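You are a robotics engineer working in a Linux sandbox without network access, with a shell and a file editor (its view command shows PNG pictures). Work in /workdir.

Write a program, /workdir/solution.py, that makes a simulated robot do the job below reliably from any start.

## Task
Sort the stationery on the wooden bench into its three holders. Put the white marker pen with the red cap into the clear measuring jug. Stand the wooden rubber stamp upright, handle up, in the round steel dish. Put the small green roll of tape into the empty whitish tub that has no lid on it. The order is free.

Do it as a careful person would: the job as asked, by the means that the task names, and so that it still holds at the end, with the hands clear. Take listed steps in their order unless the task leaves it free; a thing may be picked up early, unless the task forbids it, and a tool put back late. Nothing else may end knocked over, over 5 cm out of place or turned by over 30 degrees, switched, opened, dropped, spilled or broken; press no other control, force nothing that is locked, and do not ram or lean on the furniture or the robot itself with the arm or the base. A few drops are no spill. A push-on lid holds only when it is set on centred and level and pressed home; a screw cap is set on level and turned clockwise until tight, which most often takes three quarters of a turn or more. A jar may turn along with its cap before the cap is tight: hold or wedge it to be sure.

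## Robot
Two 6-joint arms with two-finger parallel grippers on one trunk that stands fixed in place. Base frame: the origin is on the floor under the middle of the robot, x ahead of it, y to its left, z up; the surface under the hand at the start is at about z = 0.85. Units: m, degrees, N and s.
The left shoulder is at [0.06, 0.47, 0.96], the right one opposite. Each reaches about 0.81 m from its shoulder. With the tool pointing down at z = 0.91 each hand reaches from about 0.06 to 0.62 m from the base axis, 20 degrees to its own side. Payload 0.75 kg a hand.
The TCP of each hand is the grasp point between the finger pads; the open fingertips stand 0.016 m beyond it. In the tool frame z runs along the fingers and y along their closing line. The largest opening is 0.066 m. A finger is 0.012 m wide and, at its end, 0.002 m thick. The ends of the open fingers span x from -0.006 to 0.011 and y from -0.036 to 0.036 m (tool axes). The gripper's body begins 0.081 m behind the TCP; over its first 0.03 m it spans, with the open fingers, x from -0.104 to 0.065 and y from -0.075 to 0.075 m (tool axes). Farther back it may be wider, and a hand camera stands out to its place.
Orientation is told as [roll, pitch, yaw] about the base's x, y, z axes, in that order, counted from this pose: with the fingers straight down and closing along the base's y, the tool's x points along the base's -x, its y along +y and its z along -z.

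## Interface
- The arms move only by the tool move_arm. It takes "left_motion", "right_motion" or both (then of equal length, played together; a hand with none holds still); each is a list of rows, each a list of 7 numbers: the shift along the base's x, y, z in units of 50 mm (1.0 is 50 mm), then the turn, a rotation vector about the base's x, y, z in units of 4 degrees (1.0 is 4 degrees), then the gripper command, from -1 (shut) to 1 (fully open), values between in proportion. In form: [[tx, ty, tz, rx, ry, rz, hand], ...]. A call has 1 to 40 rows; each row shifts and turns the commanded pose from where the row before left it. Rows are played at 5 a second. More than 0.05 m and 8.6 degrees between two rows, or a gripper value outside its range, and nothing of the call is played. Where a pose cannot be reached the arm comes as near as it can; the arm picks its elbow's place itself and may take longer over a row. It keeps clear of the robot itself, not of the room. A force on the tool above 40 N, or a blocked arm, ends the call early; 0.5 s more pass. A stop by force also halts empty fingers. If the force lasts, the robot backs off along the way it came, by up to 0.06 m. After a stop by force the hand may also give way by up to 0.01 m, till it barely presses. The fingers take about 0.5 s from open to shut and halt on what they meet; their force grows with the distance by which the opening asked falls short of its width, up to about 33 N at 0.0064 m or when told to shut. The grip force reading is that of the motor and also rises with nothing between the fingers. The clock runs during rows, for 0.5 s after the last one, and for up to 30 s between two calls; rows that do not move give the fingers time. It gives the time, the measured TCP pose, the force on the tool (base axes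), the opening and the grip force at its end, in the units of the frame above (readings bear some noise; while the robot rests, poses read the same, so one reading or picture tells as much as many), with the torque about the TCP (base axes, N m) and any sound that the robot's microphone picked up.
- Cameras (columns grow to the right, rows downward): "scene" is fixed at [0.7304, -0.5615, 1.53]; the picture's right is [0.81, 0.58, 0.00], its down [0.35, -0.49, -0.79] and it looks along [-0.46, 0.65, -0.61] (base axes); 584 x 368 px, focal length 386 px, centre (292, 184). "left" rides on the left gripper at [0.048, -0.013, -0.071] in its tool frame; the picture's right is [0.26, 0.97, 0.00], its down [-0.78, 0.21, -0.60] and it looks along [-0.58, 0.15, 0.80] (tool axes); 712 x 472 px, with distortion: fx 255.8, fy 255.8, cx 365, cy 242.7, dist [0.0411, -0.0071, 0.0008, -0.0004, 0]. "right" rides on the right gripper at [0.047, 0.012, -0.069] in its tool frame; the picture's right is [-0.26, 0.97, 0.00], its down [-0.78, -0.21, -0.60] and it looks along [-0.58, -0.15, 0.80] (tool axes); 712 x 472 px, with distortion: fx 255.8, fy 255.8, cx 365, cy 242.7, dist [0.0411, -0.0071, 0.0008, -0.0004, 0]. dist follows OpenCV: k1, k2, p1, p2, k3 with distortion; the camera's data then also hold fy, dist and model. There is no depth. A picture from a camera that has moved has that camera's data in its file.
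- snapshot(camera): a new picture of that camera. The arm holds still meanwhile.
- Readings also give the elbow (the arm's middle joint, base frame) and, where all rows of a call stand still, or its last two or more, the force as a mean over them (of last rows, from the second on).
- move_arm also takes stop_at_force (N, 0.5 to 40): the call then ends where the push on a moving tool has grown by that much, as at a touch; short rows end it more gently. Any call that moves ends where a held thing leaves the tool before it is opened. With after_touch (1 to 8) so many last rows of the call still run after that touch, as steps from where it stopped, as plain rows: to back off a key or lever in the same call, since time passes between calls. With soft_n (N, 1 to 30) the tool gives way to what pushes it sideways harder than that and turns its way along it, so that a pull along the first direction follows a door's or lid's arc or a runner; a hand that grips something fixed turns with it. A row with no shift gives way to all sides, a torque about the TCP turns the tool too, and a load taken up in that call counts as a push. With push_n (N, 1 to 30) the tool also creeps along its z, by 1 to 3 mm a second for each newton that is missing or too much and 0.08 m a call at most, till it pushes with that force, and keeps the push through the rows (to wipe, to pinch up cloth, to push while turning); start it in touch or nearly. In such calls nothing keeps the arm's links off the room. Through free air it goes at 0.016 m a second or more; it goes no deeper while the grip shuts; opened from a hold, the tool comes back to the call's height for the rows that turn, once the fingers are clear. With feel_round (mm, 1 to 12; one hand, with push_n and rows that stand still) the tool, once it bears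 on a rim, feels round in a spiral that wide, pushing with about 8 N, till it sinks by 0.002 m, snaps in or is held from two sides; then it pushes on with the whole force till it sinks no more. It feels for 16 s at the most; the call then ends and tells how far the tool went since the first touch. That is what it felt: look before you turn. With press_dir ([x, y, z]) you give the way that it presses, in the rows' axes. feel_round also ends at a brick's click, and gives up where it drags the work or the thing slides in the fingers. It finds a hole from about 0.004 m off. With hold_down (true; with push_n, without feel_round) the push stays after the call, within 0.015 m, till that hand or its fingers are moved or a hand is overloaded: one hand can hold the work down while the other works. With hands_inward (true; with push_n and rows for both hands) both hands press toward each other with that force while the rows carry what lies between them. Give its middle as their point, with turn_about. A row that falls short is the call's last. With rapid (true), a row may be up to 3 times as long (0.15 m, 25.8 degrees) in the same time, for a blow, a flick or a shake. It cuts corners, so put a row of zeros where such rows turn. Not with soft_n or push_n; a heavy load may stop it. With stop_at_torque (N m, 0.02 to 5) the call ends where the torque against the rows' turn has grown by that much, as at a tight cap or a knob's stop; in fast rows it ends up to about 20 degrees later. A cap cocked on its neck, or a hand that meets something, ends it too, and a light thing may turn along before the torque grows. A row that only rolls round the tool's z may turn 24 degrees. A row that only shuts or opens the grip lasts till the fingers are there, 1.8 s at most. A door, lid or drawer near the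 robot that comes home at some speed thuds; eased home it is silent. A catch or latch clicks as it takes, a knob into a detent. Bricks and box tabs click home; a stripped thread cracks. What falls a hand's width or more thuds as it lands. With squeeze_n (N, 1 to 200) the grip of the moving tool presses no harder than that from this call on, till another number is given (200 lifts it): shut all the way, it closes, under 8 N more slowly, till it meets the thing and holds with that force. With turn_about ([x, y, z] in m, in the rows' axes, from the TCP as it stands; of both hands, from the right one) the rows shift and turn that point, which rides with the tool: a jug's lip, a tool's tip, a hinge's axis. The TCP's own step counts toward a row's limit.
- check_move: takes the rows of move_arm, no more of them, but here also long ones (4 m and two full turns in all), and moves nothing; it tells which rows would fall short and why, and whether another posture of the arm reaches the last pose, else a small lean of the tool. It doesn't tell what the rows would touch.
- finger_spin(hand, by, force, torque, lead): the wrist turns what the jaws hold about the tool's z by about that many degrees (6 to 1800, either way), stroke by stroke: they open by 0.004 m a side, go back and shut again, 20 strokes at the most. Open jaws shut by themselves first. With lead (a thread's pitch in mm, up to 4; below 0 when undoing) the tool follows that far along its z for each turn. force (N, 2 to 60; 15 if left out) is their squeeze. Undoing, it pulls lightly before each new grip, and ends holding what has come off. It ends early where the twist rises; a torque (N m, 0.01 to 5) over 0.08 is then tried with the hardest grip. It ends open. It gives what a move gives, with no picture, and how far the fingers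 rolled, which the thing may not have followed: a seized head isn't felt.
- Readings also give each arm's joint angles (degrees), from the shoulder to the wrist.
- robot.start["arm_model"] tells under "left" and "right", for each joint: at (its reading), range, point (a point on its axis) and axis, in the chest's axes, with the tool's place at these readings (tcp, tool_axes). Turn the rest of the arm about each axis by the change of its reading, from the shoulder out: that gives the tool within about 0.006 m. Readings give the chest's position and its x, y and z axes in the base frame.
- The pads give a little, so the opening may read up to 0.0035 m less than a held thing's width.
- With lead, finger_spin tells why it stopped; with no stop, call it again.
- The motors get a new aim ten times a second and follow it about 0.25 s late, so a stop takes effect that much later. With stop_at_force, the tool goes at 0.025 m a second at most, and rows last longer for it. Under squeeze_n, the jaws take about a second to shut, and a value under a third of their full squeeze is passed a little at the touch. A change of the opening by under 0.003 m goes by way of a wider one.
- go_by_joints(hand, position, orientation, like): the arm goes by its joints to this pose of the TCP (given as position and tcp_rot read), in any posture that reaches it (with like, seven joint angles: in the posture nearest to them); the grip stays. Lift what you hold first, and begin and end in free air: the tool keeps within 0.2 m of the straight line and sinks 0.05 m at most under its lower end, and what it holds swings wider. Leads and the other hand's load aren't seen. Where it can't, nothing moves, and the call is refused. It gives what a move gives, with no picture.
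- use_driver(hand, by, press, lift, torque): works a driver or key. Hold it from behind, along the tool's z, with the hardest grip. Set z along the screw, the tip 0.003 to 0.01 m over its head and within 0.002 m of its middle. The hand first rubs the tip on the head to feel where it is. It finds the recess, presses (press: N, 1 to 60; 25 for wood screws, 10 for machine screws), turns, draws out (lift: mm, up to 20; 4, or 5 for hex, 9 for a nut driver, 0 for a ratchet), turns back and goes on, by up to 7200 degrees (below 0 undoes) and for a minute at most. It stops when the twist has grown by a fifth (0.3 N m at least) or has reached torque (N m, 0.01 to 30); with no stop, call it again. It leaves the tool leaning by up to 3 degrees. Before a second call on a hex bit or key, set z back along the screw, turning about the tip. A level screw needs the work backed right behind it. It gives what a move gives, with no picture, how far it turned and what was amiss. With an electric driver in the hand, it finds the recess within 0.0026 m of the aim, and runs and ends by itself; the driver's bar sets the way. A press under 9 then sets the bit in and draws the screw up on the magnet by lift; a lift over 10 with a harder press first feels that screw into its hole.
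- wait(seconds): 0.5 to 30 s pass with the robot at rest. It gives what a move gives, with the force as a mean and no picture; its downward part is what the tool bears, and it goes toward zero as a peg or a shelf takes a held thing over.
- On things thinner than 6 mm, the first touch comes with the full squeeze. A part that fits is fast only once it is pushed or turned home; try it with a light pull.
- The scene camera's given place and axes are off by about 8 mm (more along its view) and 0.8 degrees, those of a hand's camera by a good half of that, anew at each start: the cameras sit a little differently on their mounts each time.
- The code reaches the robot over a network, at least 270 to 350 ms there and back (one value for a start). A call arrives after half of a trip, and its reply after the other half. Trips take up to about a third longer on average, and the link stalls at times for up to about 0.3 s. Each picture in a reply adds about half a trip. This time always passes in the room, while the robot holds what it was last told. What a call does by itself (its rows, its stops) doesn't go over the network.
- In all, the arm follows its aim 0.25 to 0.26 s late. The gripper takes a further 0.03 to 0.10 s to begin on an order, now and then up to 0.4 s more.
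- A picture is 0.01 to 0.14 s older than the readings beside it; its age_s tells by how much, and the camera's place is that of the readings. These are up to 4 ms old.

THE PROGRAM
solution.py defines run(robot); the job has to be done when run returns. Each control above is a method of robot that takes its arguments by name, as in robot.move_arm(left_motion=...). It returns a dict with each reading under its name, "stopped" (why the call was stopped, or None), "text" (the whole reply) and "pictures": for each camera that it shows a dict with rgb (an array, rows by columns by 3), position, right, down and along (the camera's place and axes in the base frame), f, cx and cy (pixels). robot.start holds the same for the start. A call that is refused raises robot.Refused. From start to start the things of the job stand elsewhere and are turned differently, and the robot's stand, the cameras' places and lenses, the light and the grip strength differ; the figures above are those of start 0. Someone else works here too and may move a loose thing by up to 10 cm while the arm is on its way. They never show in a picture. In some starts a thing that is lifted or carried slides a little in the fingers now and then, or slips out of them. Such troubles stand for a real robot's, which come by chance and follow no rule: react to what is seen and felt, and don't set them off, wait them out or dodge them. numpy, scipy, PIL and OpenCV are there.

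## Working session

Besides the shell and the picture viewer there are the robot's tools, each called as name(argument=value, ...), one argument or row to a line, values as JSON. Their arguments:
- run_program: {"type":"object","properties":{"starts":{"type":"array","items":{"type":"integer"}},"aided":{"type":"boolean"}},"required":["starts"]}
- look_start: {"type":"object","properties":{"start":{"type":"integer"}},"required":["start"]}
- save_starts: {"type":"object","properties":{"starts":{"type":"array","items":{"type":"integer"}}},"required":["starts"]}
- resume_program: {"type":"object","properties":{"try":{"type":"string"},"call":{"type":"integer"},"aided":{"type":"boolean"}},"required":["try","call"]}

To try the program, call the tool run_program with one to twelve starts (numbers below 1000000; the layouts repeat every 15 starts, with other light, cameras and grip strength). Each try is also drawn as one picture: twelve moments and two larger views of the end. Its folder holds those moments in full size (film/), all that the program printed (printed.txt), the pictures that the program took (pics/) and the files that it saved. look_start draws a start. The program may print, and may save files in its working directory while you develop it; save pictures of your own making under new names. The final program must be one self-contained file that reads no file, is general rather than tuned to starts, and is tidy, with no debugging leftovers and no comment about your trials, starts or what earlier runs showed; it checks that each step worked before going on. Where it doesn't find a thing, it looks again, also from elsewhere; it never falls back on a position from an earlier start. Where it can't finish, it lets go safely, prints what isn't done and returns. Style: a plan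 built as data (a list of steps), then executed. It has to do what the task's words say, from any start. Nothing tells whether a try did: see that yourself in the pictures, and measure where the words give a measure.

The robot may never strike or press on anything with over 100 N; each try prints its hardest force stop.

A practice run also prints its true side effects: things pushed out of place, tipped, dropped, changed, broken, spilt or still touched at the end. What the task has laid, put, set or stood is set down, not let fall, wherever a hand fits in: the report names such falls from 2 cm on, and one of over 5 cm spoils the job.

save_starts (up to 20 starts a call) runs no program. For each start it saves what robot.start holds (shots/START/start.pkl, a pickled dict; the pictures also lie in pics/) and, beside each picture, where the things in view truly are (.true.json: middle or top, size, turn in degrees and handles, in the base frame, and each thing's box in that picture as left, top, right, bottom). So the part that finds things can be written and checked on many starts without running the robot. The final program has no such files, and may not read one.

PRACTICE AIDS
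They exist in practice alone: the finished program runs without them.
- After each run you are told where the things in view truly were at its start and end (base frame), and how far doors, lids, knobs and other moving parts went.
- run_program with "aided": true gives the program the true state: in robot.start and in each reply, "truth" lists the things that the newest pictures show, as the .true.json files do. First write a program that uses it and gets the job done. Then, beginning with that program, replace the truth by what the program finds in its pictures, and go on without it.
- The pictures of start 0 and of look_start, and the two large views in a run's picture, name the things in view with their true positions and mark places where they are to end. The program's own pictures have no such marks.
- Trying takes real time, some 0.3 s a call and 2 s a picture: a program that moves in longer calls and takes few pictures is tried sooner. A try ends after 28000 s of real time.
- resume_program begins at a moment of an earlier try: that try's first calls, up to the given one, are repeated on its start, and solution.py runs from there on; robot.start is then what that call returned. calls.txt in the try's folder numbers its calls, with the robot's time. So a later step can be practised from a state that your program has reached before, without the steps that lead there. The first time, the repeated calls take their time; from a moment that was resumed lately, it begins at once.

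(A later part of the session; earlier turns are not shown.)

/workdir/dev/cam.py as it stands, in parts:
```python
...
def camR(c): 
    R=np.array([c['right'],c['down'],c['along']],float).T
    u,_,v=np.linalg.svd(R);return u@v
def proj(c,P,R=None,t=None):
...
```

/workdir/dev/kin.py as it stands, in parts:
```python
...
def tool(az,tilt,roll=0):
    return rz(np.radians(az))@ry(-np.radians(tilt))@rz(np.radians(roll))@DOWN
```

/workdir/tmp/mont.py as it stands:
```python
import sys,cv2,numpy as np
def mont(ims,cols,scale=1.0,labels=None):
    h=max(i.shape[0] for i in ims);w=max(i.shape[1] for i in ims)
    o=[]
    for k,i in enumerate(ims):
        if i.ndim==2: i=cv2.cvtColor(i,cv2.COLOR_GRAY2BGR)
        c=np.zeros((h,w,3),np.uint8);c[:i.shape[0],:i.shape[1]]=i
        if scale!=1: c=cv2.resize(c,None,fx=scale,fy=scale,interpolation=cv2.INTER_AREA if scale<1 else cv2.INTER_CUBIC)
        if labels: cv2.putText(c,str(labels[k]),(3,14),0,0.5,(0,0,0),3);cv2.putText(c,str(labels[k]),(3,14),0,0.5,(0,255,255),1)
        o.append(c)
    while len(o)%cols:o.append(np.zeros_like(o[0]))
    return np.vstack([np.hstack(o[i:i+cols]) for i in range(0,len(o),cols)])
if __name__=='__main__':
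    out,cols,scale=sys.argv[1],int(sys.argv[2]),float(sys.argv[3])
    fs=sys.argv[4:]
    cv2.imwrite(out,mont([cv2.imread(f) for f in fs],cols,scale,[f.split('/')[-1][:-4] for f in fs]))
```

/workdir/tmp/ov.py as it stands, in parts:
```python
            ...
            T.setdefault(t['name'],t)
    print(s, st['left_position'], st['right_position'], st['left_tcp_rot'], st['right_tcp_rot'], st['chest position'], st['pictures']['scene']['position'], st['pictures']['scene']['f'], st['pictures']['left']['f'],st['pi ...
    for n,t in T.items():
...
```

```bash
cd /workdir; df -h . | tail -1; mkdir -p parts; cat > parts/00_head.py <<'E'
"""Sort the stationery: marker into the jug, stamp into the dish, tape into the tub.

The arms first photograph the bench. Its wood grain ties these pictures together and
so calibrates the joints and the cameras. Things are then found by fitting their shapes
to the pictures, and each is moved along a grasp and a release that were searched for
reach and clearance. Lengths are in metres, angles in radians unless marked as degrees.
"""
from dataclasses import dataclass, field
from functools import cached_property

import cv2
import numpy as np
from scipy import ndimage
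from scipy.spatial.transform import Rotation

BENCH_Z = 0.85
UP = np.array([0.0, 0.0, 1.0])
DEG = np.pi / 180


class Trouble(Exception):
    """A step did not work."""
E
cat > parts/10_geom.py <<'E'


# ---------------------------------------------------------------- geometry

def pose(position=(0, 0, 0), axes=np.eye(3)):
    """4x4 poses from positions and rotation matrices (both may be stacked)."""
    position, axes = np.asarray(position, float), np.asarray(axes, float)
    out = np.zeros(np.broadcast_shapes(position.shape[:-1], axes.shape[:-2]) + (4, 4))
    out[..., :3, :3], out[..., :3, 3], out[..., 3, 3] = axes, position, 1
    return out


def turn(axis, angle):
    """Rotation matrices about the x, y or z axis (0, 1, 2)."""
    angle = np.asarray(angle, float)
    i, j = (axis + 1) % 3, (axis + 2) % 3
    out = np.zeros(angle.shape + (3, 3))
    out[..., axis, axis] = 1
    out[..., i, i] = out[..., j, j] = np.cos(angle)
    out[..., j, i], out[..., i, j] = np.sin(angle), -np.sin(angle)
    return out


def nudge(six):
    """The pose given by a rotation vector and a shift."""
    return pose(six[3:], Rotation.from_rotvec(six[:3]).as_matrix())


def carried(frame, points):
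    """Points given in a frame (or in stacked frames), seen from outside it."""
    return points @ np.swapaxes(frame[..., :3, :3], -1, -2) + frame[..., None, :3, 3]


def shifted(frame, by):
    out = np.array(frame)
    out[..., :3, 3] += by
    return out


def rotation_between(first, second):
    """Rotation vectors, in base axes, that turn the first poses into the second."""
    return Rotation.from_matrix(second[..., :3, :3] @ np.swapaxes(first[..., :3, :3], -1, -2)).as_rotvec()


def line(first, second, count):
    """Poses on the straight way between two poses, both included."""
    part = np.linspace(0, 1, count)[:, None]
    axes = Rotation.from_rotvec(part * rotation_between(first, second)).as_matrix() @ first[:3, :3]
    return pose(first[:3, 3] + part * (second[:3, 3] - first[:3, 3]), axes)


def unit(vector):
    return vector / np.maximum(np.linalg.norm(vector, axis=-1, keepdims=True), 1e-12)


def around(count):
    """Level unit vectors, evenly spread."""
    angle = np.arange(count) * 2 * np.pi / count
    return np.stack([np.cos(angle), np.sin(angle), np.zeros(count)], -1)


TOOL_DOWN = np.diag([-1.0, 1.0, -1.0])


def tool_axes(heading, lean, roll=0.0):
    """The tool with its fingers leaning from straight down toward a heading, rolled about them."""
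    return turn(2, heading) @ turn(1, -np.asarray(lean)) @ turn(2, roll) @ TOOL_DOWN


class Kinematics:
    """An arm with a spherical wrist, measured from the robot's own arm model."""

    MOVING = [0, 1, 3, 4, 5, 6]
    WRIST_TO_TOOL = np.array([[0.0, 0, 1], [0, 1, 0], [-1, 0, 0]])
    LEAST_BEND = 20 * DEG

    def __init__(self, start, hand):
        model = start["arm_model"][hand]
        points = np.array(model["point"])
        upper = points[3] - points[1]
        self.shoulder = points[1] + start["chest position"]
        self.upper = np.linalg.norm(upper)
        self.fore = np.linalg.norm(points[5] - points[3])
        self.hand = np.linalg.norm(model["tcp"] - points[5])
        outward = np.cross(model["axis"][1], UP)
        self.kink = np.arctan2(upper @ outward, upper[2]) - model["at"][1] * DEG
        mirror = np.sign(model["axis"][0][2])
        self.signs = np.array([mirror, 1, 1, mirror, 1, mirror])
        self.limits = (np.array(model["range"])[self.MOVING] + [5, -5]) * DEG

    def links(self, joints):
        """The elbow, the wrist and the tool's pose."""
        q = np.moveaxis(joints * self.signs, -1, 0)
        swing = turn(2, q[0])
        elbow = self.shoulder + (swing @ turn(1, q[1] + self.kink))[..., 2] * self.upper
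        forearm = swing @ turn(1, q[1] + q[2] - np.pi / 2)
        wrist = elbow + forearm[..., 0] * self.fore
        axes = forearm @ turn(0, q[3]) @ turn(1, q[4]) @ turn(0, q[5]) @ self.WRIST_TO_TOOL
        return elbow, wrist, pose(wrist + axes[..., 2] * self.hand, axes)

    def forward(self, joints):
        return self.links(joints)[2]

    def inverse(self, tool):
        """Joints (elbow up, wrist not flipped) and how far they are inside their limits."""
        wrist = tool[..., :3, 3] - tool[..., :3, 2] * self.hand - self.shoulder
        span = np.linalg.norm(wrist, axis=-1)
        cosine = (span**2 - self.upper**2 - self.fore**2) / (2 * self.upper * self.fore)
        bend = np.arccos(np.clip(cosine, -1, 1))
        lift = np.arctan2(self.fore * np.sin(bend), self.upper + self.fore * np.cos(bend))
        swing = np.arctan2(wrist[..., 1], wrist[..., 0])
        shoulder = np.arccos(wrist[..., 2] / span) - lift - self.kink
        elbow = bend + self.kink
        forearm = turn(2, swing) @ turn(1, shoulder + elbow - np.pi / 2)
        rest = np.swapaxes(forearm, -1, -2) @ tool[..., :3, :3] @ self.WRIST_TO_TOOL.T
        pitch = np.arccos(np.clip(rest[..., 0, 0], -1, 1))
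        joints = self.signs * np.stack([
            swing, shoulder, elbow, np.arctan2(rest[..., 1, 0], -rest[..., 2, 0]),
            pitch, np.arctan2(rest[..., 0, 1], rest[..., 0, 2])], -1)
        room = np.minimum(joints - self.limits[:, 0], self.limits[:, 1] - joints).min(-1)
        return joints, np.minimum(room, np.minimum(bend - self.LEAST_BEND, pitch - 8 * DEG))
E
cat > dev/build.py <<'E'
import glob,sys
src=''.join(open(f).read() for f in sorted(glob.glob('/workdir/parts/*.py')))
open('/workdir/dev/sol.py','w').write(src)
if len(sys.argv)>1:
    tail='' if sys.argv[1]=='clean' else open('/workdir/dev/rec.py').read()+open(sys.argv[1]).read()
    open('/workdir/solution.py','w').write(src+tail)
E
python3 dev/build.py
cat > dev/opt_survey.py <<'E'
import sys,pickle;sys.path.insert(0,'/workdir/dev')
from sol import *
import cam
st=pickle.load(open('/workdir/shots/0/start.pkl','rb'))
log=pickle.load(open('/workdir/runs/003_start30/log.pkl','rb'))
rng=np.random.default_rng(0)
gx,gy=np.meshgrid(np.arange(.22,.77,.04),np.arange(-.42,.71,.04));P=np.c_[gx.ravel(),gy.ravel(),np.full(gx.size,.88)]
wt=np.exp(-(np.maximum(abs(P[:,1]-.05)-.35,0)/.3)**2)
C={}
for h in('left','right'):
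    K=Kinematics(st,h);pic=st['pictures'][h]
    mask=np.percentile([e['pic']['rgb'].max(2) for e in log if e['h']==h],80,axis=0)<95
    mask=cv2.dilate(mask.astype(np.uint8),np.ones((21,21)))>0
    q0=np.array(st[h+'_joint angles'])[K.MOVING]*DEG
    M=np.linalg.inv(K.forward(q0))@pose(pic['position'],cam.camR(pic))
    def jac(q,T):
        J=[]
        for j in range(6):
            d=np.zeros(6);d[j]=1e-5;A=K.forward(q)@T;B=K.forward(q+d)@T
            J.append(np.r_[rotation_between(A,B),B[:3,3]-A[:3,3]]/1e-5)
        return np.array(J).T
    L=[];s=1 if h=='left' else -1
    while len(L)<2500:
        x,y,z=rng.choice(np.arange(.25,.66,.05)),rng.choice(np.arange(-.45,.66,.05)),rng.choice([1.12,1.16,1.2,1.24])
        if y*s<-.05: continue
        hd,ln,ro=rng.choice(np.arange(-150,151,15)),rng.choice([0,0,10,20,30,40]),rng.choice(np.arange(-180,180,15))
        if ln==0: hd=0
        T=pose([x,y,z],tool_axes(hd*DEG,ln*DEG,ro*DEG));q,room=K.inverse(T)
        if room<6*DEG or q[4]<25*DEG or abs(q[3])>70*DEG or abs(q[5])>155*DEG: continue
        c=T@M;uv=cam.proj(pic,P,c[:3,:3],c[:3,3]);ok=(uv[:,0]>15)&(uv[:,0]<697)&(uv[:,1]>15)&(uv[:,1]<457)
        ok[ok]&=~mask[uv[ok,1].astype(int),uv[ok,0].astype(int)]
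        d=P-c[:3,3];ds=np.linalg.norm(d,axis=1);el=-d[:,2]/ds
        v=ok*(d@c[:3,2]>0)*np.clip((el-.45)/.35,0,1)*np.clip((.75-ds)/.3,0,1)
        if v.sum()<25: continue
        Mm=np.zeros((6,6));Mm[:3,:3]=Mm[3:,3:]=c[:3,:3]
        L.append(((x,y,z,hd,ln,ro),v,np.hstack([jac(q,M),Mm]),c,q))
    W=[]
    while len(W)<60:
        T=pose([rng.uniform(.25,.7),s*rng.uniform(-.1,.4),.88],tool_axes(rng.uniform(-3,3),rng.uniform(0,.9),rng.choice([0,0,1.5,-1.5])));q,room=K.inverse(T)
        if room>0: W.append((jac(q,np.eye(4)),T))
    C[h]=(L,W)
def gauge(p):
    G=np.zeros((6,4));G[3,0]=G[4,1]=G[2,2]=1;G[3:,2]=np.cross(UP,p-[.45,0,.85]);G[3:,3]=p-[.45,0,.85];return G
w=np.r_[[1/(.08*DEG)]*3,[1/.0006]*3];pr=np.r_[[.03]*6,[.008]*3,[.005]*3];pr=np.r_[pr,pr,[.02]*4]
INF={};EV=[]
for k,h in enumerate(C):
    I=[]
    for l in C[h][0]:
        A=np.zeros((6,28));A[:,12*k:12*k+12]=l[2];A[:,24:]=gauge(l[3][:3,3]);A*=w[:,None];I.append(A.T@A)
    INF[h]=np.array(I)
    for J,T in C[h][1]:
        A=np.zeros((6,28));A[:,12*k:12*k+6]=J;A[:,24:]=gauge(T[:3,3]);EV.append(A[3:])
EV=np.vstack(EV);Q=EV.T@EV/120
V={h:np.array([l[1] for l in C[h][0]]) for h in C}
N=5;best=None
for rep in range(6):
    sel=[(h,rng.integers(2500)) for h in C for _ in range(N)]
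    for it in range(4):
        for k,(h,_) in enumerate(sel):
            o=sel[:k]+sel[k+1:];cov=sum(V[a][b] for a,b in o)+V[h];I=sum(INF[a][b] for a,b in o)+np.diag(1/pr**2)+INF[h]
            err=np.sqrt(np.einsum('nij,ji->n',np.linalg.inv(I),Q))*1000;cv=(np.exp(-cov/1.0)*wt).sum(1)/wt.sum()
            sc=cv+.15*err;i=sc.argmin();sel[k]=(h,i)
    if best is None or sc[i]<best[0]: best=(sc[i],cv[i],err[i],list(sel),cov[i])
print(best[:3])
for h,i in sorted(best[3],key=lambda a:(a[0],C[a[0]][0][a[1]][4][5])): print(h,np.round(C[h][0][i][0],2).tolist(),np.round(C[h][0][i][4]/DEG))
print(np.round(best[4].reshape(gx.shape).T[::2,::2],1))
E
python3 dev/opt_survey.py
```

```text
/dev/vda        252G  1.7G   80G   3% /
(np.float64(0.17180803920472873), np.float64(0.06308356928201367), np.float64(0.7248297994847671))
left [0.45, 0.5, 1.16, 30.0, 40.0, 165.0] [   7.  -14.   95.  -25.   67. -155.]
left [0.4, 0.25, 1.2, 15.0, 40.0, 165.0] [  50.   -2.   75.  -35.   88. -136.]
left [0.45, 0.45, 1.16, -75.0, 40.0, 150.0] [-16.   3.  76.  41.  99.  66.]
left [0.25, 0.05, 1.24, -15.0, 40.0, 45.0] [ 80.  16.  42. -36. 101.  96.]
left [0.5, 0.4, 1.2, -45.0, 30.0, -180.0] [ -0.   7.  59.  21.  92. 140.]
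right [0.4, -0.2, 1.24, -15.0, 40.0, -165.0] [  55.   10.   50.  -38.  101. -139.]
right [0.5, -0.4, 1.12, 0.0, 0.0, 105.0] [  9.  21.  49.   0. 110. -96.]
right [0.25, -0.2, 1.16, -30.0, 40.0, 135.0] [ 77.  -2.  82. -40. 108. -38.]
right [0.55, -0.3, 1.2, 60.0, 40.0, -150.0] [  8.  21.  43.  31.  89. 105.]
right [0.4, -0.15, 1.2, 75.0, 40.0, -180.0] [ 33.   4.  67.  26.  79. 139.]
[[1.5 3.5 2.9 2.9 2.5 2.  3.  3.2 3.1 2.2 3.8 1.8 1.7 1.6 0.6]
 [1.9 3.9 3.1 3.2 4.2 3.8 2.6 3.9 4.  4.1 4.5 2.3 1.9 1.8 0.6]
 [1.9 2.9 3.  4.8 4.5 3.3 3.8 4.8 3.6 5.  3.4 2.  3.  2.9 1.7]
 [2.9 3.9 4.  4.9 4.6 4.1 3.9 4.2 4.3 3.2 4.  3.  3.  3.  1.3]
 [2.8 3.5 3.6 3.8 4.3 5.2 4.8 4.5 3.8 3.1 3.  3.9 2.7 2.5 2.2]
 [2.9 3.1 2.2 3.4 4.2 3.9 3.4 4.1 4.  4.1 3.9 2.8 2.6 2.3 2. ]
 [2.6 2.8 2.7 2.1 2.8 2.6 1.8 1.8 3.  3.4 2.6 2.5 3.3 1.7 1.3]]
```

```bash
cd /workdir; sed -i 's/if room<6\*DEG or/if K.links(q)[1][0]<.19 or room<6*DEG or/; s/^N=5;best=None/N=6;best=None/' dev/opt_survey.py; python3 dev/opt_survey.py | head -13
cat > parts/20_view.py <<'E'


# ---------------------------------------------------------------- pictures and calibration

class View:
    """One picture, with the camera's pose as given and as calibrated."""

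    def __init__(self, picture, camera, joints=None, opening=None):
        self.camera, self.joints, self.opening = camera, joints, opening
        self.rgb = np.asarray(picture["rgb"])
        self.size = np.array(self.rgb.shape[1::-1])
        self.focal, self.centre = picture["f"], np.array([picture["cx"], picture["cy"]])
        self.lens = np.array(picture.get("dist", np.zeros(5)), float)
        axes = np.array([picture["right"], picture["down"], picture["along"]], float).T
        self.given = pose(picture["position"], Rotation.from_matrix(axes).as_matrix())
        self.frame = self.given

    @property
    def eye(self):
        return self.frame[:3, 3]

    def project(self, points):
        """Pixels of points; those behind or far beside the camera fall well outside the picture."""
        local = (points - self.eye) @ self.frame[:3, :3]
        depth = np.maximum(local[..., 2], 0.4 * np.hypot(local[..., 0], local[..., 1]) + 1e-9)
        x, y = local[..., 0] / depth, local[..., 1] / depth
        k1, k2, p1, p2 = self.lens[:4]
        r2 = x * x + y * y
        radial = 1 + r2 * (k1 + k2 * r2)
        bent = [x * radial + 2 * p1 * x * y + p2 * (r2 + 2 * x * x),
                y * radial + 2 * p2 * x * y + p1 * (r2 + 2 * y * y)]
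        return np.stack(bent, -1) * self.focal + self.centre

    def rays(self, pixels):
        """Directions, in the camera's axes, of pixels."""
        matrix = np.array([[self.focal, 0, self.centre[0]], [0, self.focal, self.centre[1]], [0, 0, 1]])
        flat = cv2.undistortPoints(np.asarray(pixels, float).reshape(-1, 1, 2), matrix, self.lens)[:, 0]
        return np.column_stack([flat, np.ones(len(flat))])


def sample(layer, pixels):
    """A picture layer at any pixels; zero outside the picture."""
    flat = np.asarray(pixels, np.float32).reshape(-1, 2)
    padded = np.zeros((-(-max(len(flat), 1) // 512) * 512, 2), np.float32)
    padded[:len(flat)] = flat
    values = cv2.remap(layer, padded.reshape(-1, 512, 2), None, cv2.INTER_LINEAR)
    return values.reshape((-1,) + layer.shape[2:])[:len(flat)].reshape(pixels.shape[:-1] + layer.shape[2:])


def on_level(frame, rays, z=BENCH_Z):
    """Where a camera's rays meet a level plane."""
    way = rays @ frame[:3, :3].T
    return frame[:3, 3] + way * ((z - frame[2, 3]) / way[:, 2:])


def bench_grid(step, z=BENCH_Z):
    """Points that cover all of the bench that the arms can reach."""
    x, y = np.meshgrid(np.arange(0.14, 0.9, step), np.arange(-0.6, 0.85, step), indexing="ij")
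    return np.stack([x, y, np.full_like(x, z)], -1)


class Calibration:
    """Joint offsets and camera mounts, fitted so that the bench's grain coincides in all pictures."""

    PART = {"left": slice(0, 12), "right": slice(12, 24), "scene": slice(24, 30)}
    SPREAD = np.array(([2 * DEG] * 6 + [0.5 * DEG] * 3 + [0.005] * 3) * 2 + [DEG] * 3 + [0.012] * 3)
    STEP = 0.00125

    def __init__(self, kinematics):
        self.kinematics = kinematics
        self.values = np.zeros(len(self.SPREAD))
        self.views, self.grains, self.ties = [], [], []
        self.grid = bench_grid(self.STEP).astype(np.float32)
        self.sift = cv2.SIFT_create(nfeatures=2000, contrastThreshold=0.012)

    def offsets(self, hand):
        return self.values[self.PART[hand]][:6]

    def frame(self, view, values):
        own = values[self.PART[view.camera]]
        mounted = view.given @ nudge(own[-6:])
        if view.camera == "scene":
            return mounted
        read, true = self.kinematics[view.camera].forward(np.array([view.joints, view.joints + own[:6]]))
        return true @ np.linalg.inv(read) @ mounted

    def place(self, view):
        view.frame = self.frame(view, self.values)

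    def grain(self, view):
        """Features of the wood, found in the picture as it would look from straight above."""
        pixels = view.project(self.grid)
        flat = sample(view.rgb, pixels).astype(np.float32)
        red, green, blue = np.moveaxis(cv2.GaussianBlur(flat, (0, 0), 1.5), -1, 0)
        distance = np.linalg.norm(self.grid - view.eye, axis=-1)
        sharp = distance**2 < 0.005 * view.focal * (view.eye[2] - BENCH_Z)
        wood = sharp & (red > 1.12 * blue) & (red > 45) & (red > green)
        light = np.log(cv2.GaussianBlur(flat.mean(-1), (0, 0), 1) + 10)
        detail = np.clip(128 + 600 * (light - cv2.GaussianBlur(light, (0, 0), 12)), 0, 255).astype(np.uint8)
        found = self.sift.detect(detail, cv2.erode(wood.astype(np.uint8), np.ones((11, 11))))
        upright = [cv2.KeyPoint(*k.pt, k.size, 0, k.response, k.octave) for k in {k.pt: k for k in found}.values()]
        if len(upright) < 20:
            return None
        upright, codes = self.sift.compute(detail, upright)
        spots = sample(self.grid, np.array([k.pt for k in upright]))
        return view.rays(view.project(spots)), codes

    def tie(self, first, second):
        """Indices of the features that two pictures share."""
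        spots = [on_level(self.views[i].frame, self.grains[i][0])[:, :2].astype(np.float32) for i in (first, second)]
        pairs = cv2.BFMatcher().knnMatch(self.grains[first][1], self.grains[second][1], k=2)
        pairs = np.array([(a.queryIdx, a.trainIdx) for a, b in pairs if a.distance < 0.85 * b.distance], int)
        pairs = pairs.reshape(-1, 2)
        pairs = pairs[np.linalg.norm(spots[0][pairs[:, 0]] - spots[1][pairs[:, 1]], axis=1) < 0.09]
        if len(pairs) < 15:
            return pairs[:0]
        _, agree = cv2.findHomography(spots[0][pairs[:, 0]], spots[1][pairs[:, 1]], cv2.RANSAC, 0.002)
        pairs = pairs[agree.ravel() > 0]
        return pairs[::len(pairs) // 60 + 1] if len(pairs) >= 15 else pairs[:0]

    def add(self, view):
        """Tie a picture to the earlier ones."""
        self.place(view)
        grain = self.grain(view)
        if grain is None:
            return
        self.views.append(view)
        self.grains.append(grain)
        new = len(self.views) - 1
        for old in range(new):
            pairs = self.tie(new, old)
            if len(pairs):
                self.ties.append((new, old, grain[0][pairs[:, 0]], self.grains[old][0][pairs[:, 1]]))

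    def misfit(self, values):
        """Pixel errors of all tied features."""
        frames = [self.frame(view, values) for view in self.views]
        errors = []
        for first, second, rays, others in self.ties:
            spots = (on_level(frames[first], rays) + on_level(frames[second], others)) / 2
            for index, seen in ((first, rays), (second, others)):
                local = (spots - frames[index][:3, 3]) @ frames[index][:3, :3]
                errors.append((local[:, :2] / local[:, 2:] - seen[:, :2]).ravel() * self.views[index].focal)
        return np.concatenate(errors)

    def solve(self):
        """Fit all values; returns the median error in pixels."""
        if not self.ties:
            return np.inf
        for tolerance in (8, 4, 2, 1, 0.5, 0.5):
            errors = self.misfit(self.values)
            slopes = np.array([self.misfit(self.values + step) - errors for step in np.eye(len(self.values)) * 1e-6])
            slopes /= 1e-6
            weighted = slopes * 0.05 / (1 + (errors / tolerance) ** 2)
            self.values = self.values - np.linalg.solve(weighted @ slopes.T + np.diag(self.SPREAD**-2),
                                                        weighted @ errors + self.values / self.SPREAD**2)
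        for view in self.views:
            self.place(view)
        return np.median(abs(self.misfit(self.values)))

    def tied_pictures(self, camera):
        return len({i for tie in self.ties for i in tie[:2] if self.views[i].camera == camera})
E
cat > parts/50_arm.py <<'E'


# ---------------------------------------------------------------- moving the arms

FULL_OPENING = 0.066


class Arm:
    """Moves one arm through true joint angles, making up for its offsets and its friction."""

    # Friction leaves a joint's reading off its command: by the first row after
    # turning up, by the second after turning down.
    SLACK = np.array([[-0.15, 0.3, 0.0, -0.2, -0.3, -0.25], [0.15, 2.1, 0.7, 0.2, 0.3, 0.25]]) * DEG

    def __init__(self, robot, hand, calibration):
        self.robot, self.hand, self.calibration = robot, hand, calibration
        self.kinematics = calibration.kinematics[hand]
        self.grip = 1.0
        self.take(robot.start)
        self.command = self.read.copy()
        self.slack = self.SLACK.copy()

    def take(self, reply):
        self.read = np.array(reply[self.hand + "_joint angles"])[Kinematics.MOVING] * DEG
        self.opening = reply[self.hand + "_gripper_width"]

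    @property
    def joints(self):
        return self.read + self.calibration.offsets(self.hand)

    @property
    def tool(self):
        return self.kinematics.forward(self.joints)

    def play(self, commands, **options):
        """Command these joint angles, one row each; returns why the robot stopped, if it did."""
        poses = self.kinematics.forward(np.vstack([self.command, commands]))
        steps = np.hstack([np.diff(poses[:, :3, 3], axis=0) / 0.05,
                           rotation_between(poses[:-1], poses[1:]) / (4 * DEG)])
        rows = []
        for step in steps:
            parts = int(max(np.linalg.norm(step[:3]) / 0.95, np.linalg.norm(step[3:]) / 2.1)) + 1
            rows += [[*(step / parts).tolist(), self.grip]] * parts
        for first in range(0, len(rows), 40):
            reply = self.robot.move_arm(**{self.hand + "_motion": rows[first:first + 40]}, **options)
            self.take(reply)
            if reply["stopped"]:
                self.command = self.read.copy()
                return reply["stopped"]
        self.command = commands[-1]
        return None

    def glide(self, path, speed):
        """Follow a path of true joint angles at about this speed, easing in and out."""
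        path = np.vstack([self.joints, path]) - self.calibration.offsets(self.hand)
        poses = self.kinematics.forward(path)
        lengths = np.maximum(np.linalg.norm(np.diff(poses[:, :3, 3], axis=0), axis=1),
                             0.2 * abs(np.diff(path, axis=0)).max(1))
        way = np.concatenate([[0], np.cumsum(lengths + 1e-9)])
        count = int(5 * way[-1] / speed) + 3
        pace = np.minimum(np.minimum(np.arange(1, count + 1), np.arange(count, 0, -1) - 0.5), 3)
        marks = way[-1] * np.cumsum(pace) / pace.sum()
        aims = np.column_stack([np.interp(marks, way, column) for column in path.T])
        commands, command = [], self.command
        for before, aim in zip(np.vstack([path[0], aims]), aims):
            low, high = aim - self.slack[1], aim - self.slack[0]
            command = np.where(aim > before + 1e-4, high, np.where(aim < before - 1e-4, low, command))
            command = np.clip(command, low, high)
            commands.append(command)
        return self.play(np.array(commands))

    def set_opening(self, opening, **options):
        self.grip = float(np.clip(2 * opening / FULL_OPENING - 1, -1, 1))
        return self.play(np.array([self.command] * 4), **options)
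E
cat > dev/rec.py <<'E'


import pickle as _pk, time as _tm
LOG=[];NOTES=[]
class Rec:
    def __init__(s,r): s._r=r;s.start=r.start;s.Refused=r.Refused;LOG.append(('start',{},r.start))
    def __getattr__(s,n):
        def f(**k):
            o=getattr(s._r,n)(**k);LOG.append((n,k,{a:b for a,b in o.items() if a!='text' or o.get('stopped')}));return o
        return f
def dump(): _pk.dump((LOG,NOTES),open('log.pkl','wb'))
E
cat > dev/x1.py <<'E'
SV={'left':[],'right':[]}
exec(open('/workdir/dev/sv.py').read())
def run(robot):
    robot=Rec(robot)
    try: go(robot)
    finally: dump()
def go(robot):
    cal=Calibration({h:Kinematics(robot.start,h) for h in SV});A={h:Arm(robot,h,cal) for h in SV}
    def mv(a,T,straight=False,speed=.18):
        q,room=a.kinematics.inverse(line(a.tool,T,12) if straight else T)
        if np.min(room)<0: print('unreach',np.round(T[:3,3],2));return False
        q0=a.read.copy();s=a.glide(q if straight else np.linspace(a.joints,q,12),speed)
        if s: print(s)
        NOTES.append(('mv',a.hand,q0,a.command.copy(),a.read.copy(),straight,1000*(a.tool-T)[:3,3]));return True
    def snap(c,tag,add=False):
        v=View(robot.snapshot(camera=c)['pictures'][c],c,*((A[c].read,A[c].opening) if c in A else ()))
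        if add: cal.add(v)
        NOTES.append(('view',tag,v.__dict__,{h:(A[h].read,A[h].opening) for h in A},LOG[-1][2].get('truth')));VS.append(v);return v
    VS=[]
    park={h:pose([.27,.56*s,1.15],tool_axes(23*s*DEG,0)) for h,s in(('left',1),('right',-1))}
    for h in A: mv(A[h],park[h])
    snap('scene','scene',True)
    for h in A:
        for x,y,z,hd,ln,ro in SV[h]:
            mv(A[h],pose([x,y,z],tool_axes(hd*DEG,ln*DEG,ro*DEG)));snap(h,'survey',True)
        mv(A[h],park[h])
    t=_tm.time();print(cal.solve(),_tm.time()-t,len(cal.ties),np.round(cal.values/cal.SPREAD,2))
    L,R=A['left'],A['right']
    mv(L,pose([.33,.25,1.1],tool_axes(-60*DEG,30*DEG)))
    mv(L,pose([.36,.03,1.02],tool_axes(-70*DEG,70*DEG)))
    mv(R,pose([.36,-.12,1.26],tool_axes(70*DEG,50*DEG,170*DEG)))
    mv(R,pose([.40,.0,1.21],tool_axes(70*DEG,50*DEG,170*DEG)))
    for ro in range(-90,91,15):
        mv(L,pose([.36,.03,1.02],tool_axes(-70*DEG,70*DEG,ro*DEG)));snap('right','finger')
    snap('left','own')
    for o in(.045,.03,.015,0):
        L.set_opening(o);snap('left','own')
    L.set_opening(.066)
    mv(R,pose([.36,-.12,1.26],tool_axes(70*DEG,50*DEG,170*DEG)));mv(R,park['right'])
    mv(L,pose([.33,.25,1.1],tool_axes(-60*DEG,30*DEG)));mv(L,park['left'])
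    T={t['name']:t for t in robot.start['truth']}
    for n,a,views in(('insulating tape',R,[(.07,0,0),(.04,0,30)]),('tested stamp',R,[(.09,0,0),(.06,.04,50),(.0,.06,65)]),('returns tub',R,[(.12,0,0),(.1,.07,40)]),('parts dish',R,[(.14,.06,35),(.06,.12,50)]),('sample jug',L,[(.14,0,0),(.13,.08,35)]),('marker pen',L,[(.09,0,0),(.05,.05,45)])):
        c=np.array(T[n].get('centre',T[n].get('top')));d=c-a.kinematics.shoulder;az=np.arctan2(d[1],d[0]);u=np.array([np.cos(az),np.sin(az),0])
        if n=='sample jug': mv(R,park['right'])
        for dz,back,ln in views:
            G=pose(c+UP*dz-u*back,tool_axes(az,ln*DEG));H=pose(G[:3,3]-u*.03,tool_axes(az,max(ln,25)*DEG));H[2,3]=1.09
            if mv(a,H) and mv(a,G,True,.1): snap(a.hand,n);mv(a,H,True,.1)
    rng=np.random.default_rng(0)
    for i in range(50):
        if i%5==0: G=pose([rng.uniform(.28,.6),rng.uniform(.3,.5),1.08],tool_axes(rng.uniform(-1,1),rng.uniform(.2,.7)))
        mv(L,shifted(G,rng.uniform(-1,1,3)*[.02,.02,.03]),i%5>0,.06 if i%5 else .18)
    for v in VS: cal.place(v)
    NOTES.append(('cal',cal.values))
E

```

```text
(np.float64(0.1363173849227727), np.float64(0.034941541347179965), np.float64(0.6758389571706184))
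left [0.45, 0.5, 1.16, 30.0, 40.0, 165.0] [   7.  -14.   95.  -25.   67. -155.]
left [0.4, 0.25, 1.2, 15.0, 40.0, 165.0] [  50.   -2.   75.  -35.   88. -136.]
left [0.3, 0.05, 1.12, -105.0, 10.0, 90.0] [ 57.  25.  43.   8. 105.  45.]
left [0.45, 0.45, 1.16, -75.0, 40.0, 150.0] [-16.   3.  76.  41.  99.  66.]
left [0.5, 0.4, 1.2, -45.0, 30.0, -180.0] [ -0.   7.  59.  21.  92. 140.]
left [0.4, 0.65, 1.24, -30.0, 40.0, -150.0] [-47.   1.  62.  40. 102. 147.]
right [0.5, -0.15, 1.2, 15.0, 40.0, 165.0] [  42.   20.   45.  -17.   80. -140.]
right [0.4, -0.2, 1.24, -15.0, 40.0, -165.0] [  55.   10.   50.  -38.  101. -139.]
right [0.35, -0.45, 1.16, 75.0, 20.0, 30.0] [ -10.  -14.   88.   20.  103. -109.]
right [0.35, -0.25, 1.16, -45.0, 40.0, 150.0] [ 57.   3.  76. -41. 106. -58.]
right [0.55, -0.35, 1.16, 75.0, 40.0, -120.0] [-1. 24. 47. 39. 96. 54.]
right [0.35, -0.05, 1.2, 60.0, 40.0, -150.0] [ 54.   8.  61.   4.  71. 144.]
```

```bash
cd /workdir; cat > dev/sv.py <<'E'
SV={'left':[(0.45,0.5,1.16,30,40,165),(0.4,0.25,1.2,15,40,165),(0.3,0.05,1.12,-105,10,90),(0.45,0.45,1.16,-75,40,150),(0.5,0.4,1.2,-45,30,180),(0.4,0.65,1.24,-30,40,-150)],
'right':[(0.5,-0.15,1.2,15,40,165),(0.4,-0.2,1.24,-15,40,-165),(0.35,-0.45,1.16,75,20,30),(0.35,-0.25,1.16,-45,40,150),(0.55,-0.35,1.16,75,40,-120),(0.35,-0.05,1.2,60,40,-150)]}
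E
sed -i 's/pose(\[.36,-.12,1.26\],tool_axes(70\*DEG,50\*DEG,170\*DEG))/pose([.31,-.16,1.18],tool_axes(70*DEG,50*DEG,160*DEG))/g; s/pose(\[.40,.0,1.21\],tool_axes(70\*DEG,50\*DEG,170\*DEG))/pose([.32,-.05,1.14],tool_axes(70*DEG,50*DEG,160*DEG))/' dev/x1.py; python3 dev/build.py dev/x1.py; python3 -c "import ast;ast.parse(open('solution.py').read())"
```

```text
(no output)
```

run_program(
  starts=[3],
  aided=true,
)

```text
start 3: the program ran to its end; ended at 360 s after 160 calls; force stops 0; side effects: none; picture: runs/004_start3/film.png
truly, at the start (base frame, m): marker pen middle [0.282, 0.278, 0.859], turned 147.0 degrees; sample jug middle [0.536, 0.161, 0.922], turned -15.0 degrees; tested stamp middle [0.36, 0.078, 0.889], turned 84.0 degrees; parts dish top [0.623, -0.046, 0.864], turned -1.0 degrees; insulating tape middle [0.253, -0.232, 0.859], turned 26.0 degrees; returns tub middle [0.436, -0.156, 0.9], turned -121.0 degrees; parts scale tare button middle [0.564, 0.455, 0.869], slid to -0.0 (shut 0.0, open 0.002)
truly, at the end (base frame, m): marker pen middle [0.282, 0.278, 0.859], turned 147.0 degrees; sample jug middle [0.536, 0.161, 0.922], turned -15.0 degrees; tested stamp middle [0.36, 0.078, 0.889], turned 84.0 degrees; parts dish top [0.623, -0.046, 0.864], turned -1.0 degrees; insulating tape middle [0.253, -0.232, 0.859], turned 26.0 degrees; returns tub middle [0.438, -0.156, 0.9], turned -122.0 degrees; cross screwdriver middle [0.62, 0.31, 0.865], turned 2.0 degrees; spanner middle [0.62, 0.36, 0.854], turned 0.0 degrees; parts scale middle [0.65, 0.51, 0.859], turned -90.0 degrees; stud scoop middle [0.835, 0.42, 0.871], turned -90.0 degrees; spare feed rail middle [0.75, 0.13, 0.861], turned -90.0 degrees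; degreaser spray middle [0.94, 0.23, 0.985], turned -90.0 degrees; nut middle [0.69, 0.68, 0.854], turned -80.0 degrees; wire brush middle [0.835, 0.13, 0.87], turned -90.0 degrees; bolt middle [0.76, 0.69, 0.859], turned -75.0 degrees
truly, parts that move: parts scale tare button slides from 0 (shut) to 2 (open) mm: -0 at the start, -0 to -0 on the way, -0 at the end; degreaser spray trigger turns from 0 (shut) to 20 (open) degrees: -0 at the start, -0 to -0 on the way, -0 at the end
0.16827446611967112 0.45241451263427734 58 [ 0.39  0.16 -0.3  -1.22  1.07  1.26 -0.52  0.48 -0.03 -0.29 -0.    0.6
 -0.14 -0.19  0.39  0.21  0.53  0.27 -0.37  0.09  0.01  1.03 -0.33  0.2
 -0.31  0.21  0.17 -0.55  0.29 -0.22]
unreach [ 0.32 -0.05  1.14]
unreach [0.36 0.03 1.02]
unreach [0.36 0.03 1.02]
unreach [0.35 0.05 1.09]
unreach [0.33 0.03 0.89]
unreach [ 0.5  -0.14  1.09]
unreach [0.54 0.16 1.06]
unreach [0.24 0.31 0.91]
unreach [0.59 0.33 1.11]
```

```bash
cd /workdir; ls runs/004_start3/pics/*.png | xargs -n1 basename | tr '\n' ' '; python3 tmp/mont.py tmp/m.png 4 0.55 $(ls runs/004_start3/pics/*.png | sed -n 5,16p); python3 tmp/mont.py tmp/m2.png 3 0.75 $(ls runs/004_start3/pics/*.png | sed -n '23p;35,42p')
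```

```text
000_left.png 000_right.png 000_scene.png 003_scene.png 006_left.png 008_left.png 011_left.png 013_left.png 016_left.png 019_left.png 024_right.png 026_right.png 029_right.png 031_right.png 034_right.png 036_right.png 047_right.png 050_right.png 051_right.png 052_right.png 056_right.png 059_right.png 061_right.png 063_right.png 065_right.png 068_right.png 070_right.png 072_right.png 075_right.png 076_left.png 078_left.png 080_left.png 082_left.png 085_left.png 095_right.png 100_right.png 105_right.png 111_right.png 115_right.png 120_right.png 125_right.png 131_left.png 135_left.png 
```

View /workdir/tmp/m.png

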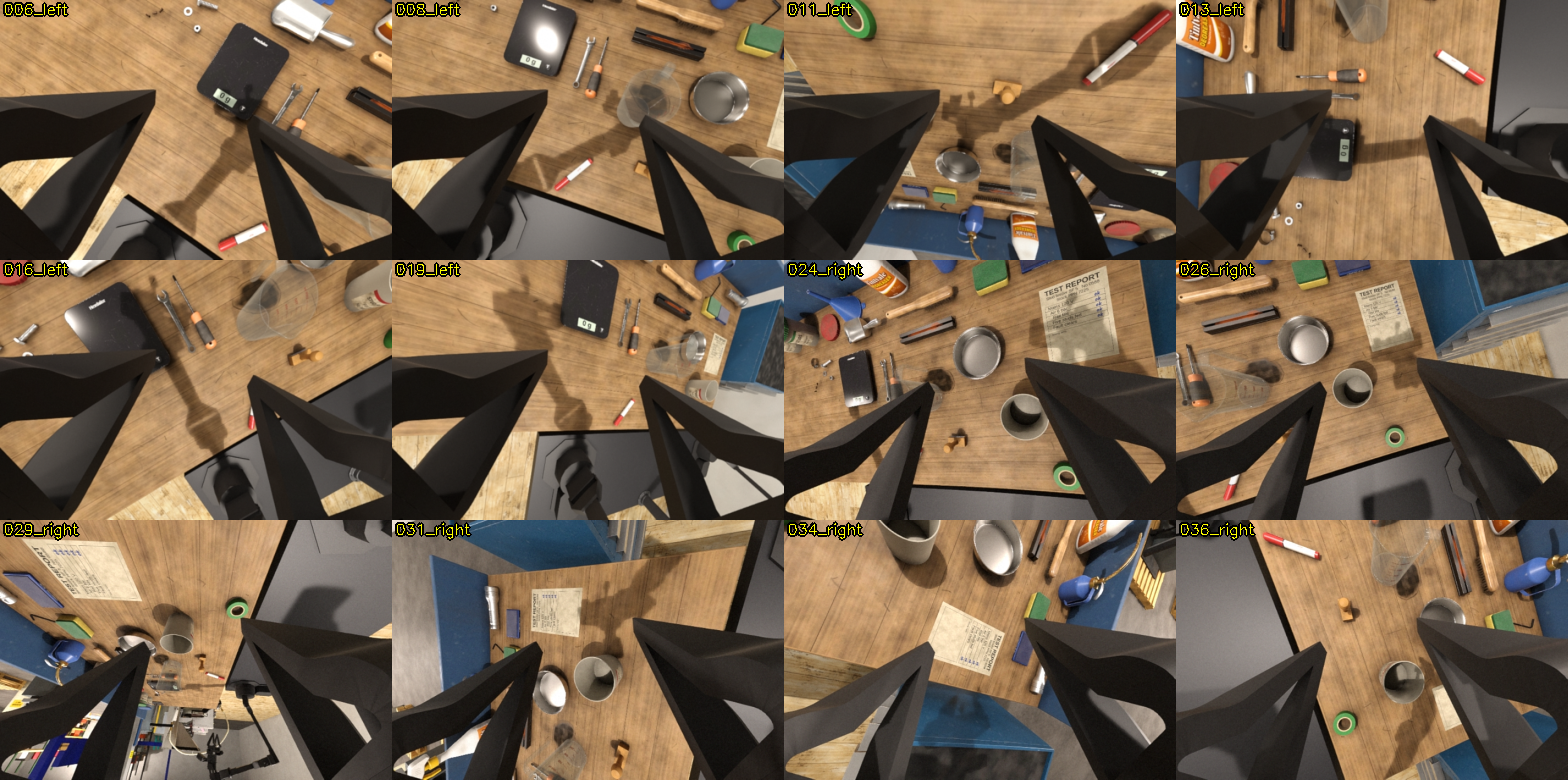

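View /workdir/tmp/m2.png

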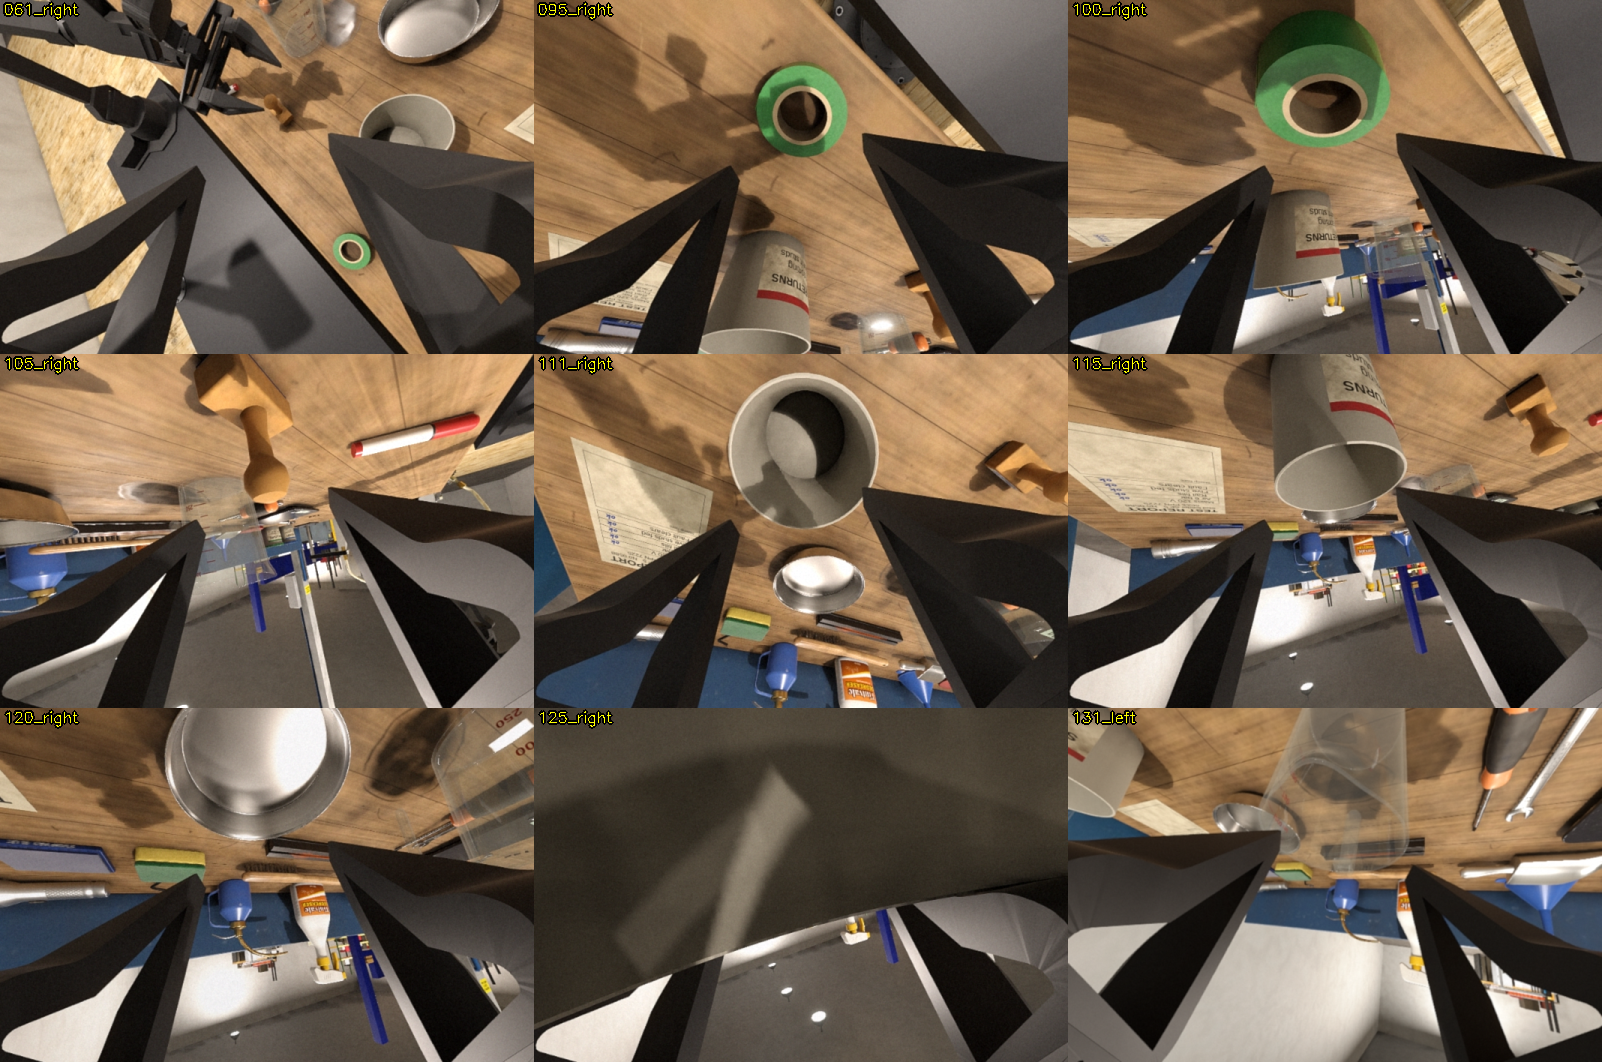

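```bash
cd /workdir; cat > dev/ld.py <<'E'
import sys,pickle;sys.path.insert(0,'/workdir/dev');sys.path.insert(0,'/workdir/tmp')
from sol import *
from mont import mont
np.set_printoptions(suppress=True,precision=3,linewidth=200)
def load(run):
    LOG,NOTES=pickle.load(open(run+'/log.pkl','rb'))
    st=LOG[0][2];cal=Calibration({h:Kinematics(st,h) for h in('left','right')})
    for n in NOTES:
        if n[0]=='cal': cal.values=n[1]
    V=[]
    for n in NOTES:
        if n[0]=='view':
            v=View.__new__(View);v.__dict__.update({k:n[2][k] for k in('camera','joints','opening','rgb','size','focal','centre','lens','given','frame')});cal.place(v)
            v.tag=n[1];v.arms=n[3];v.truth=n[4];V.append(v)
    return LOG,NOTES,cal,V
def save(im,f='/workdir/tmp/m.png'): cv2.imwrite(f,np.ascontiguousarray(im[...,::-1]) if im.ndim==3 else im)
def draw(im,uv,col=(0,255,255),closed=False,s=1,o=(0,0)):
    cv2.polylines(im,[np.round(((uv-o+.5)*s-.5)*8).astype(np.int32)],closed,col,1,cv2.LINE_AA,3)
E
cat > tmp/carve.py <<'E'
import sys;sys.path.insert(0,'/workdir/dev')
from ld import *
LOG,NOTES,cal,V=load('runs/004_start3')
xs,ys,zs=np.arange(-.17,.1,.002),np.arange(-.1,.1,.002),np.arange(-.24,.03,.002)
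G=np.stack(np.meshgrid(xs,ys,zs,indexing='ij'),-1).astype(np.float32).reshape(-1,3);bad=np.zeros(len(G))
for v in V:
    if v.tag!='finger': continue
    T=cal.kinematics['left'].forward(v.arms['left'][0]+cal.offsets('left'))
    f=cv2.GaussianBlur(v.rgb.astype(np.float32),(0,0),.6)
    free=((f[...,0]>1.35*f[...,2])&(f[...,0]>55)|(f.min(2)>150)).astype(np.float32)
    bad+=sample(free,v.project(carried(T,G)))>.6
occ=(bad<1).reshape(len(xs),len(ys),len(zs))
lab,n=ndimage.label(occ);big=np.argmax(np.bincount(lab.ravel())[1:])+1;occ=lab==big
for k in range(len(zs)-1,0,-1):
    o=occ[:,:,k]
    if o.any() and (zs[k]>-.09 and k%2==0 or k%8==0):
        X=xs[o.any(1)];Y=ys[o.any(0)];print('z %.0f  x %.0f %.0f  y %.0f %.0f inner %.0f'%(zs[k]*1e3,X.min()*1e3,X.max()*1e3,Y.min()*1e3,Y.max()*1e3,abs(Y).min()*1e3))
a=[cv2.resize((occ.sum(ax)>0).astype(np.uint8)*80+np.clip(occ.sum(ax)*5,0,170).astype(np.uint8),None,fx=3,fy=3,interpolation=0) for ax in(0,1)]
fs=[v for v in V if v.tag=='finger']
a+=[cv2.resize(v.rgb[:150,150:400],None,fx=2,fy=2,interpolation=2) for v in fs[3::2][:4]]
save(mont(a,3))
E
python3 tmp/carve.py
```

```text
z 28  x -170 -140  y -100 48 inner 0
z 24  x -170 -140  y -100 48 inner 0
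z 20  x -170 -138  y -100 50 inner 0
z 16  x -170 -136  y -100 52 inner 0
z 12  x -170 -124  y -100 52 inner 0
z 8  x -170 6  y -100 52 inner 0
z 4  x -170 10  y -100 48 inner 0
z 0  x -170 10  y -100 46 inner 0
z -4  x -170 12  y -100 58 inner 0
z -8  x -170 12  y -100 60 inner 0
z -12  x -170 14  y -100 60 inner 0
z -16  x -170 14  y -100 62 inner 0
z -20  x -170 14  y -100 62 inner 0
z -24  x -170 16  y -100 64 inner 0
z -28  x -170 16  y -100 66 inner 0
z -32  x -170 18  y -100 66 inner 0
z -36  x -170 22  y -100 68 inner 0
z -40  x -170 24  y -100 70 inner 0
z -44  x -170 26  y -100 70 inner 0
z -48  x -170 26  y -100 74 inner 0
z -52  x -170 30  y -100 80 inner 0
z -56  x -170 30  y -100 82 inner 0
z -60  x -170 24  y -100 82 inner 0
z -64  x -170 20  y -100 76 inner 0
z -68  x -170 20  y -100 72 inner 0
z -72  x -170 56  y -100 72 inner 0
z -76  x -170 58  y -100 76 inner 0
z -80  x -170 60  y -100 80 inner 0
z -84  x -170 60  y -100 84 inner 0
z -88  x -170 58  y -100 82 inner 0
z -96  x -170 54  y -100 74 inner 0
z -112  x -170 38  y -100 70 inner 0
z -128  x -170 22  y -76 72 inner 0
z -144  x -170 22  y -78 82 inner 0
z -160  x -170 24  y -78 76 inner 0
z -176  x -170 26  y -78 66 inner 0
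z -192  x -148 26  y -46 58 inner 0
z -208  x -146 26  y -48 64 inner 0
z -224  x -146 30  y -62 66 inner 0
```

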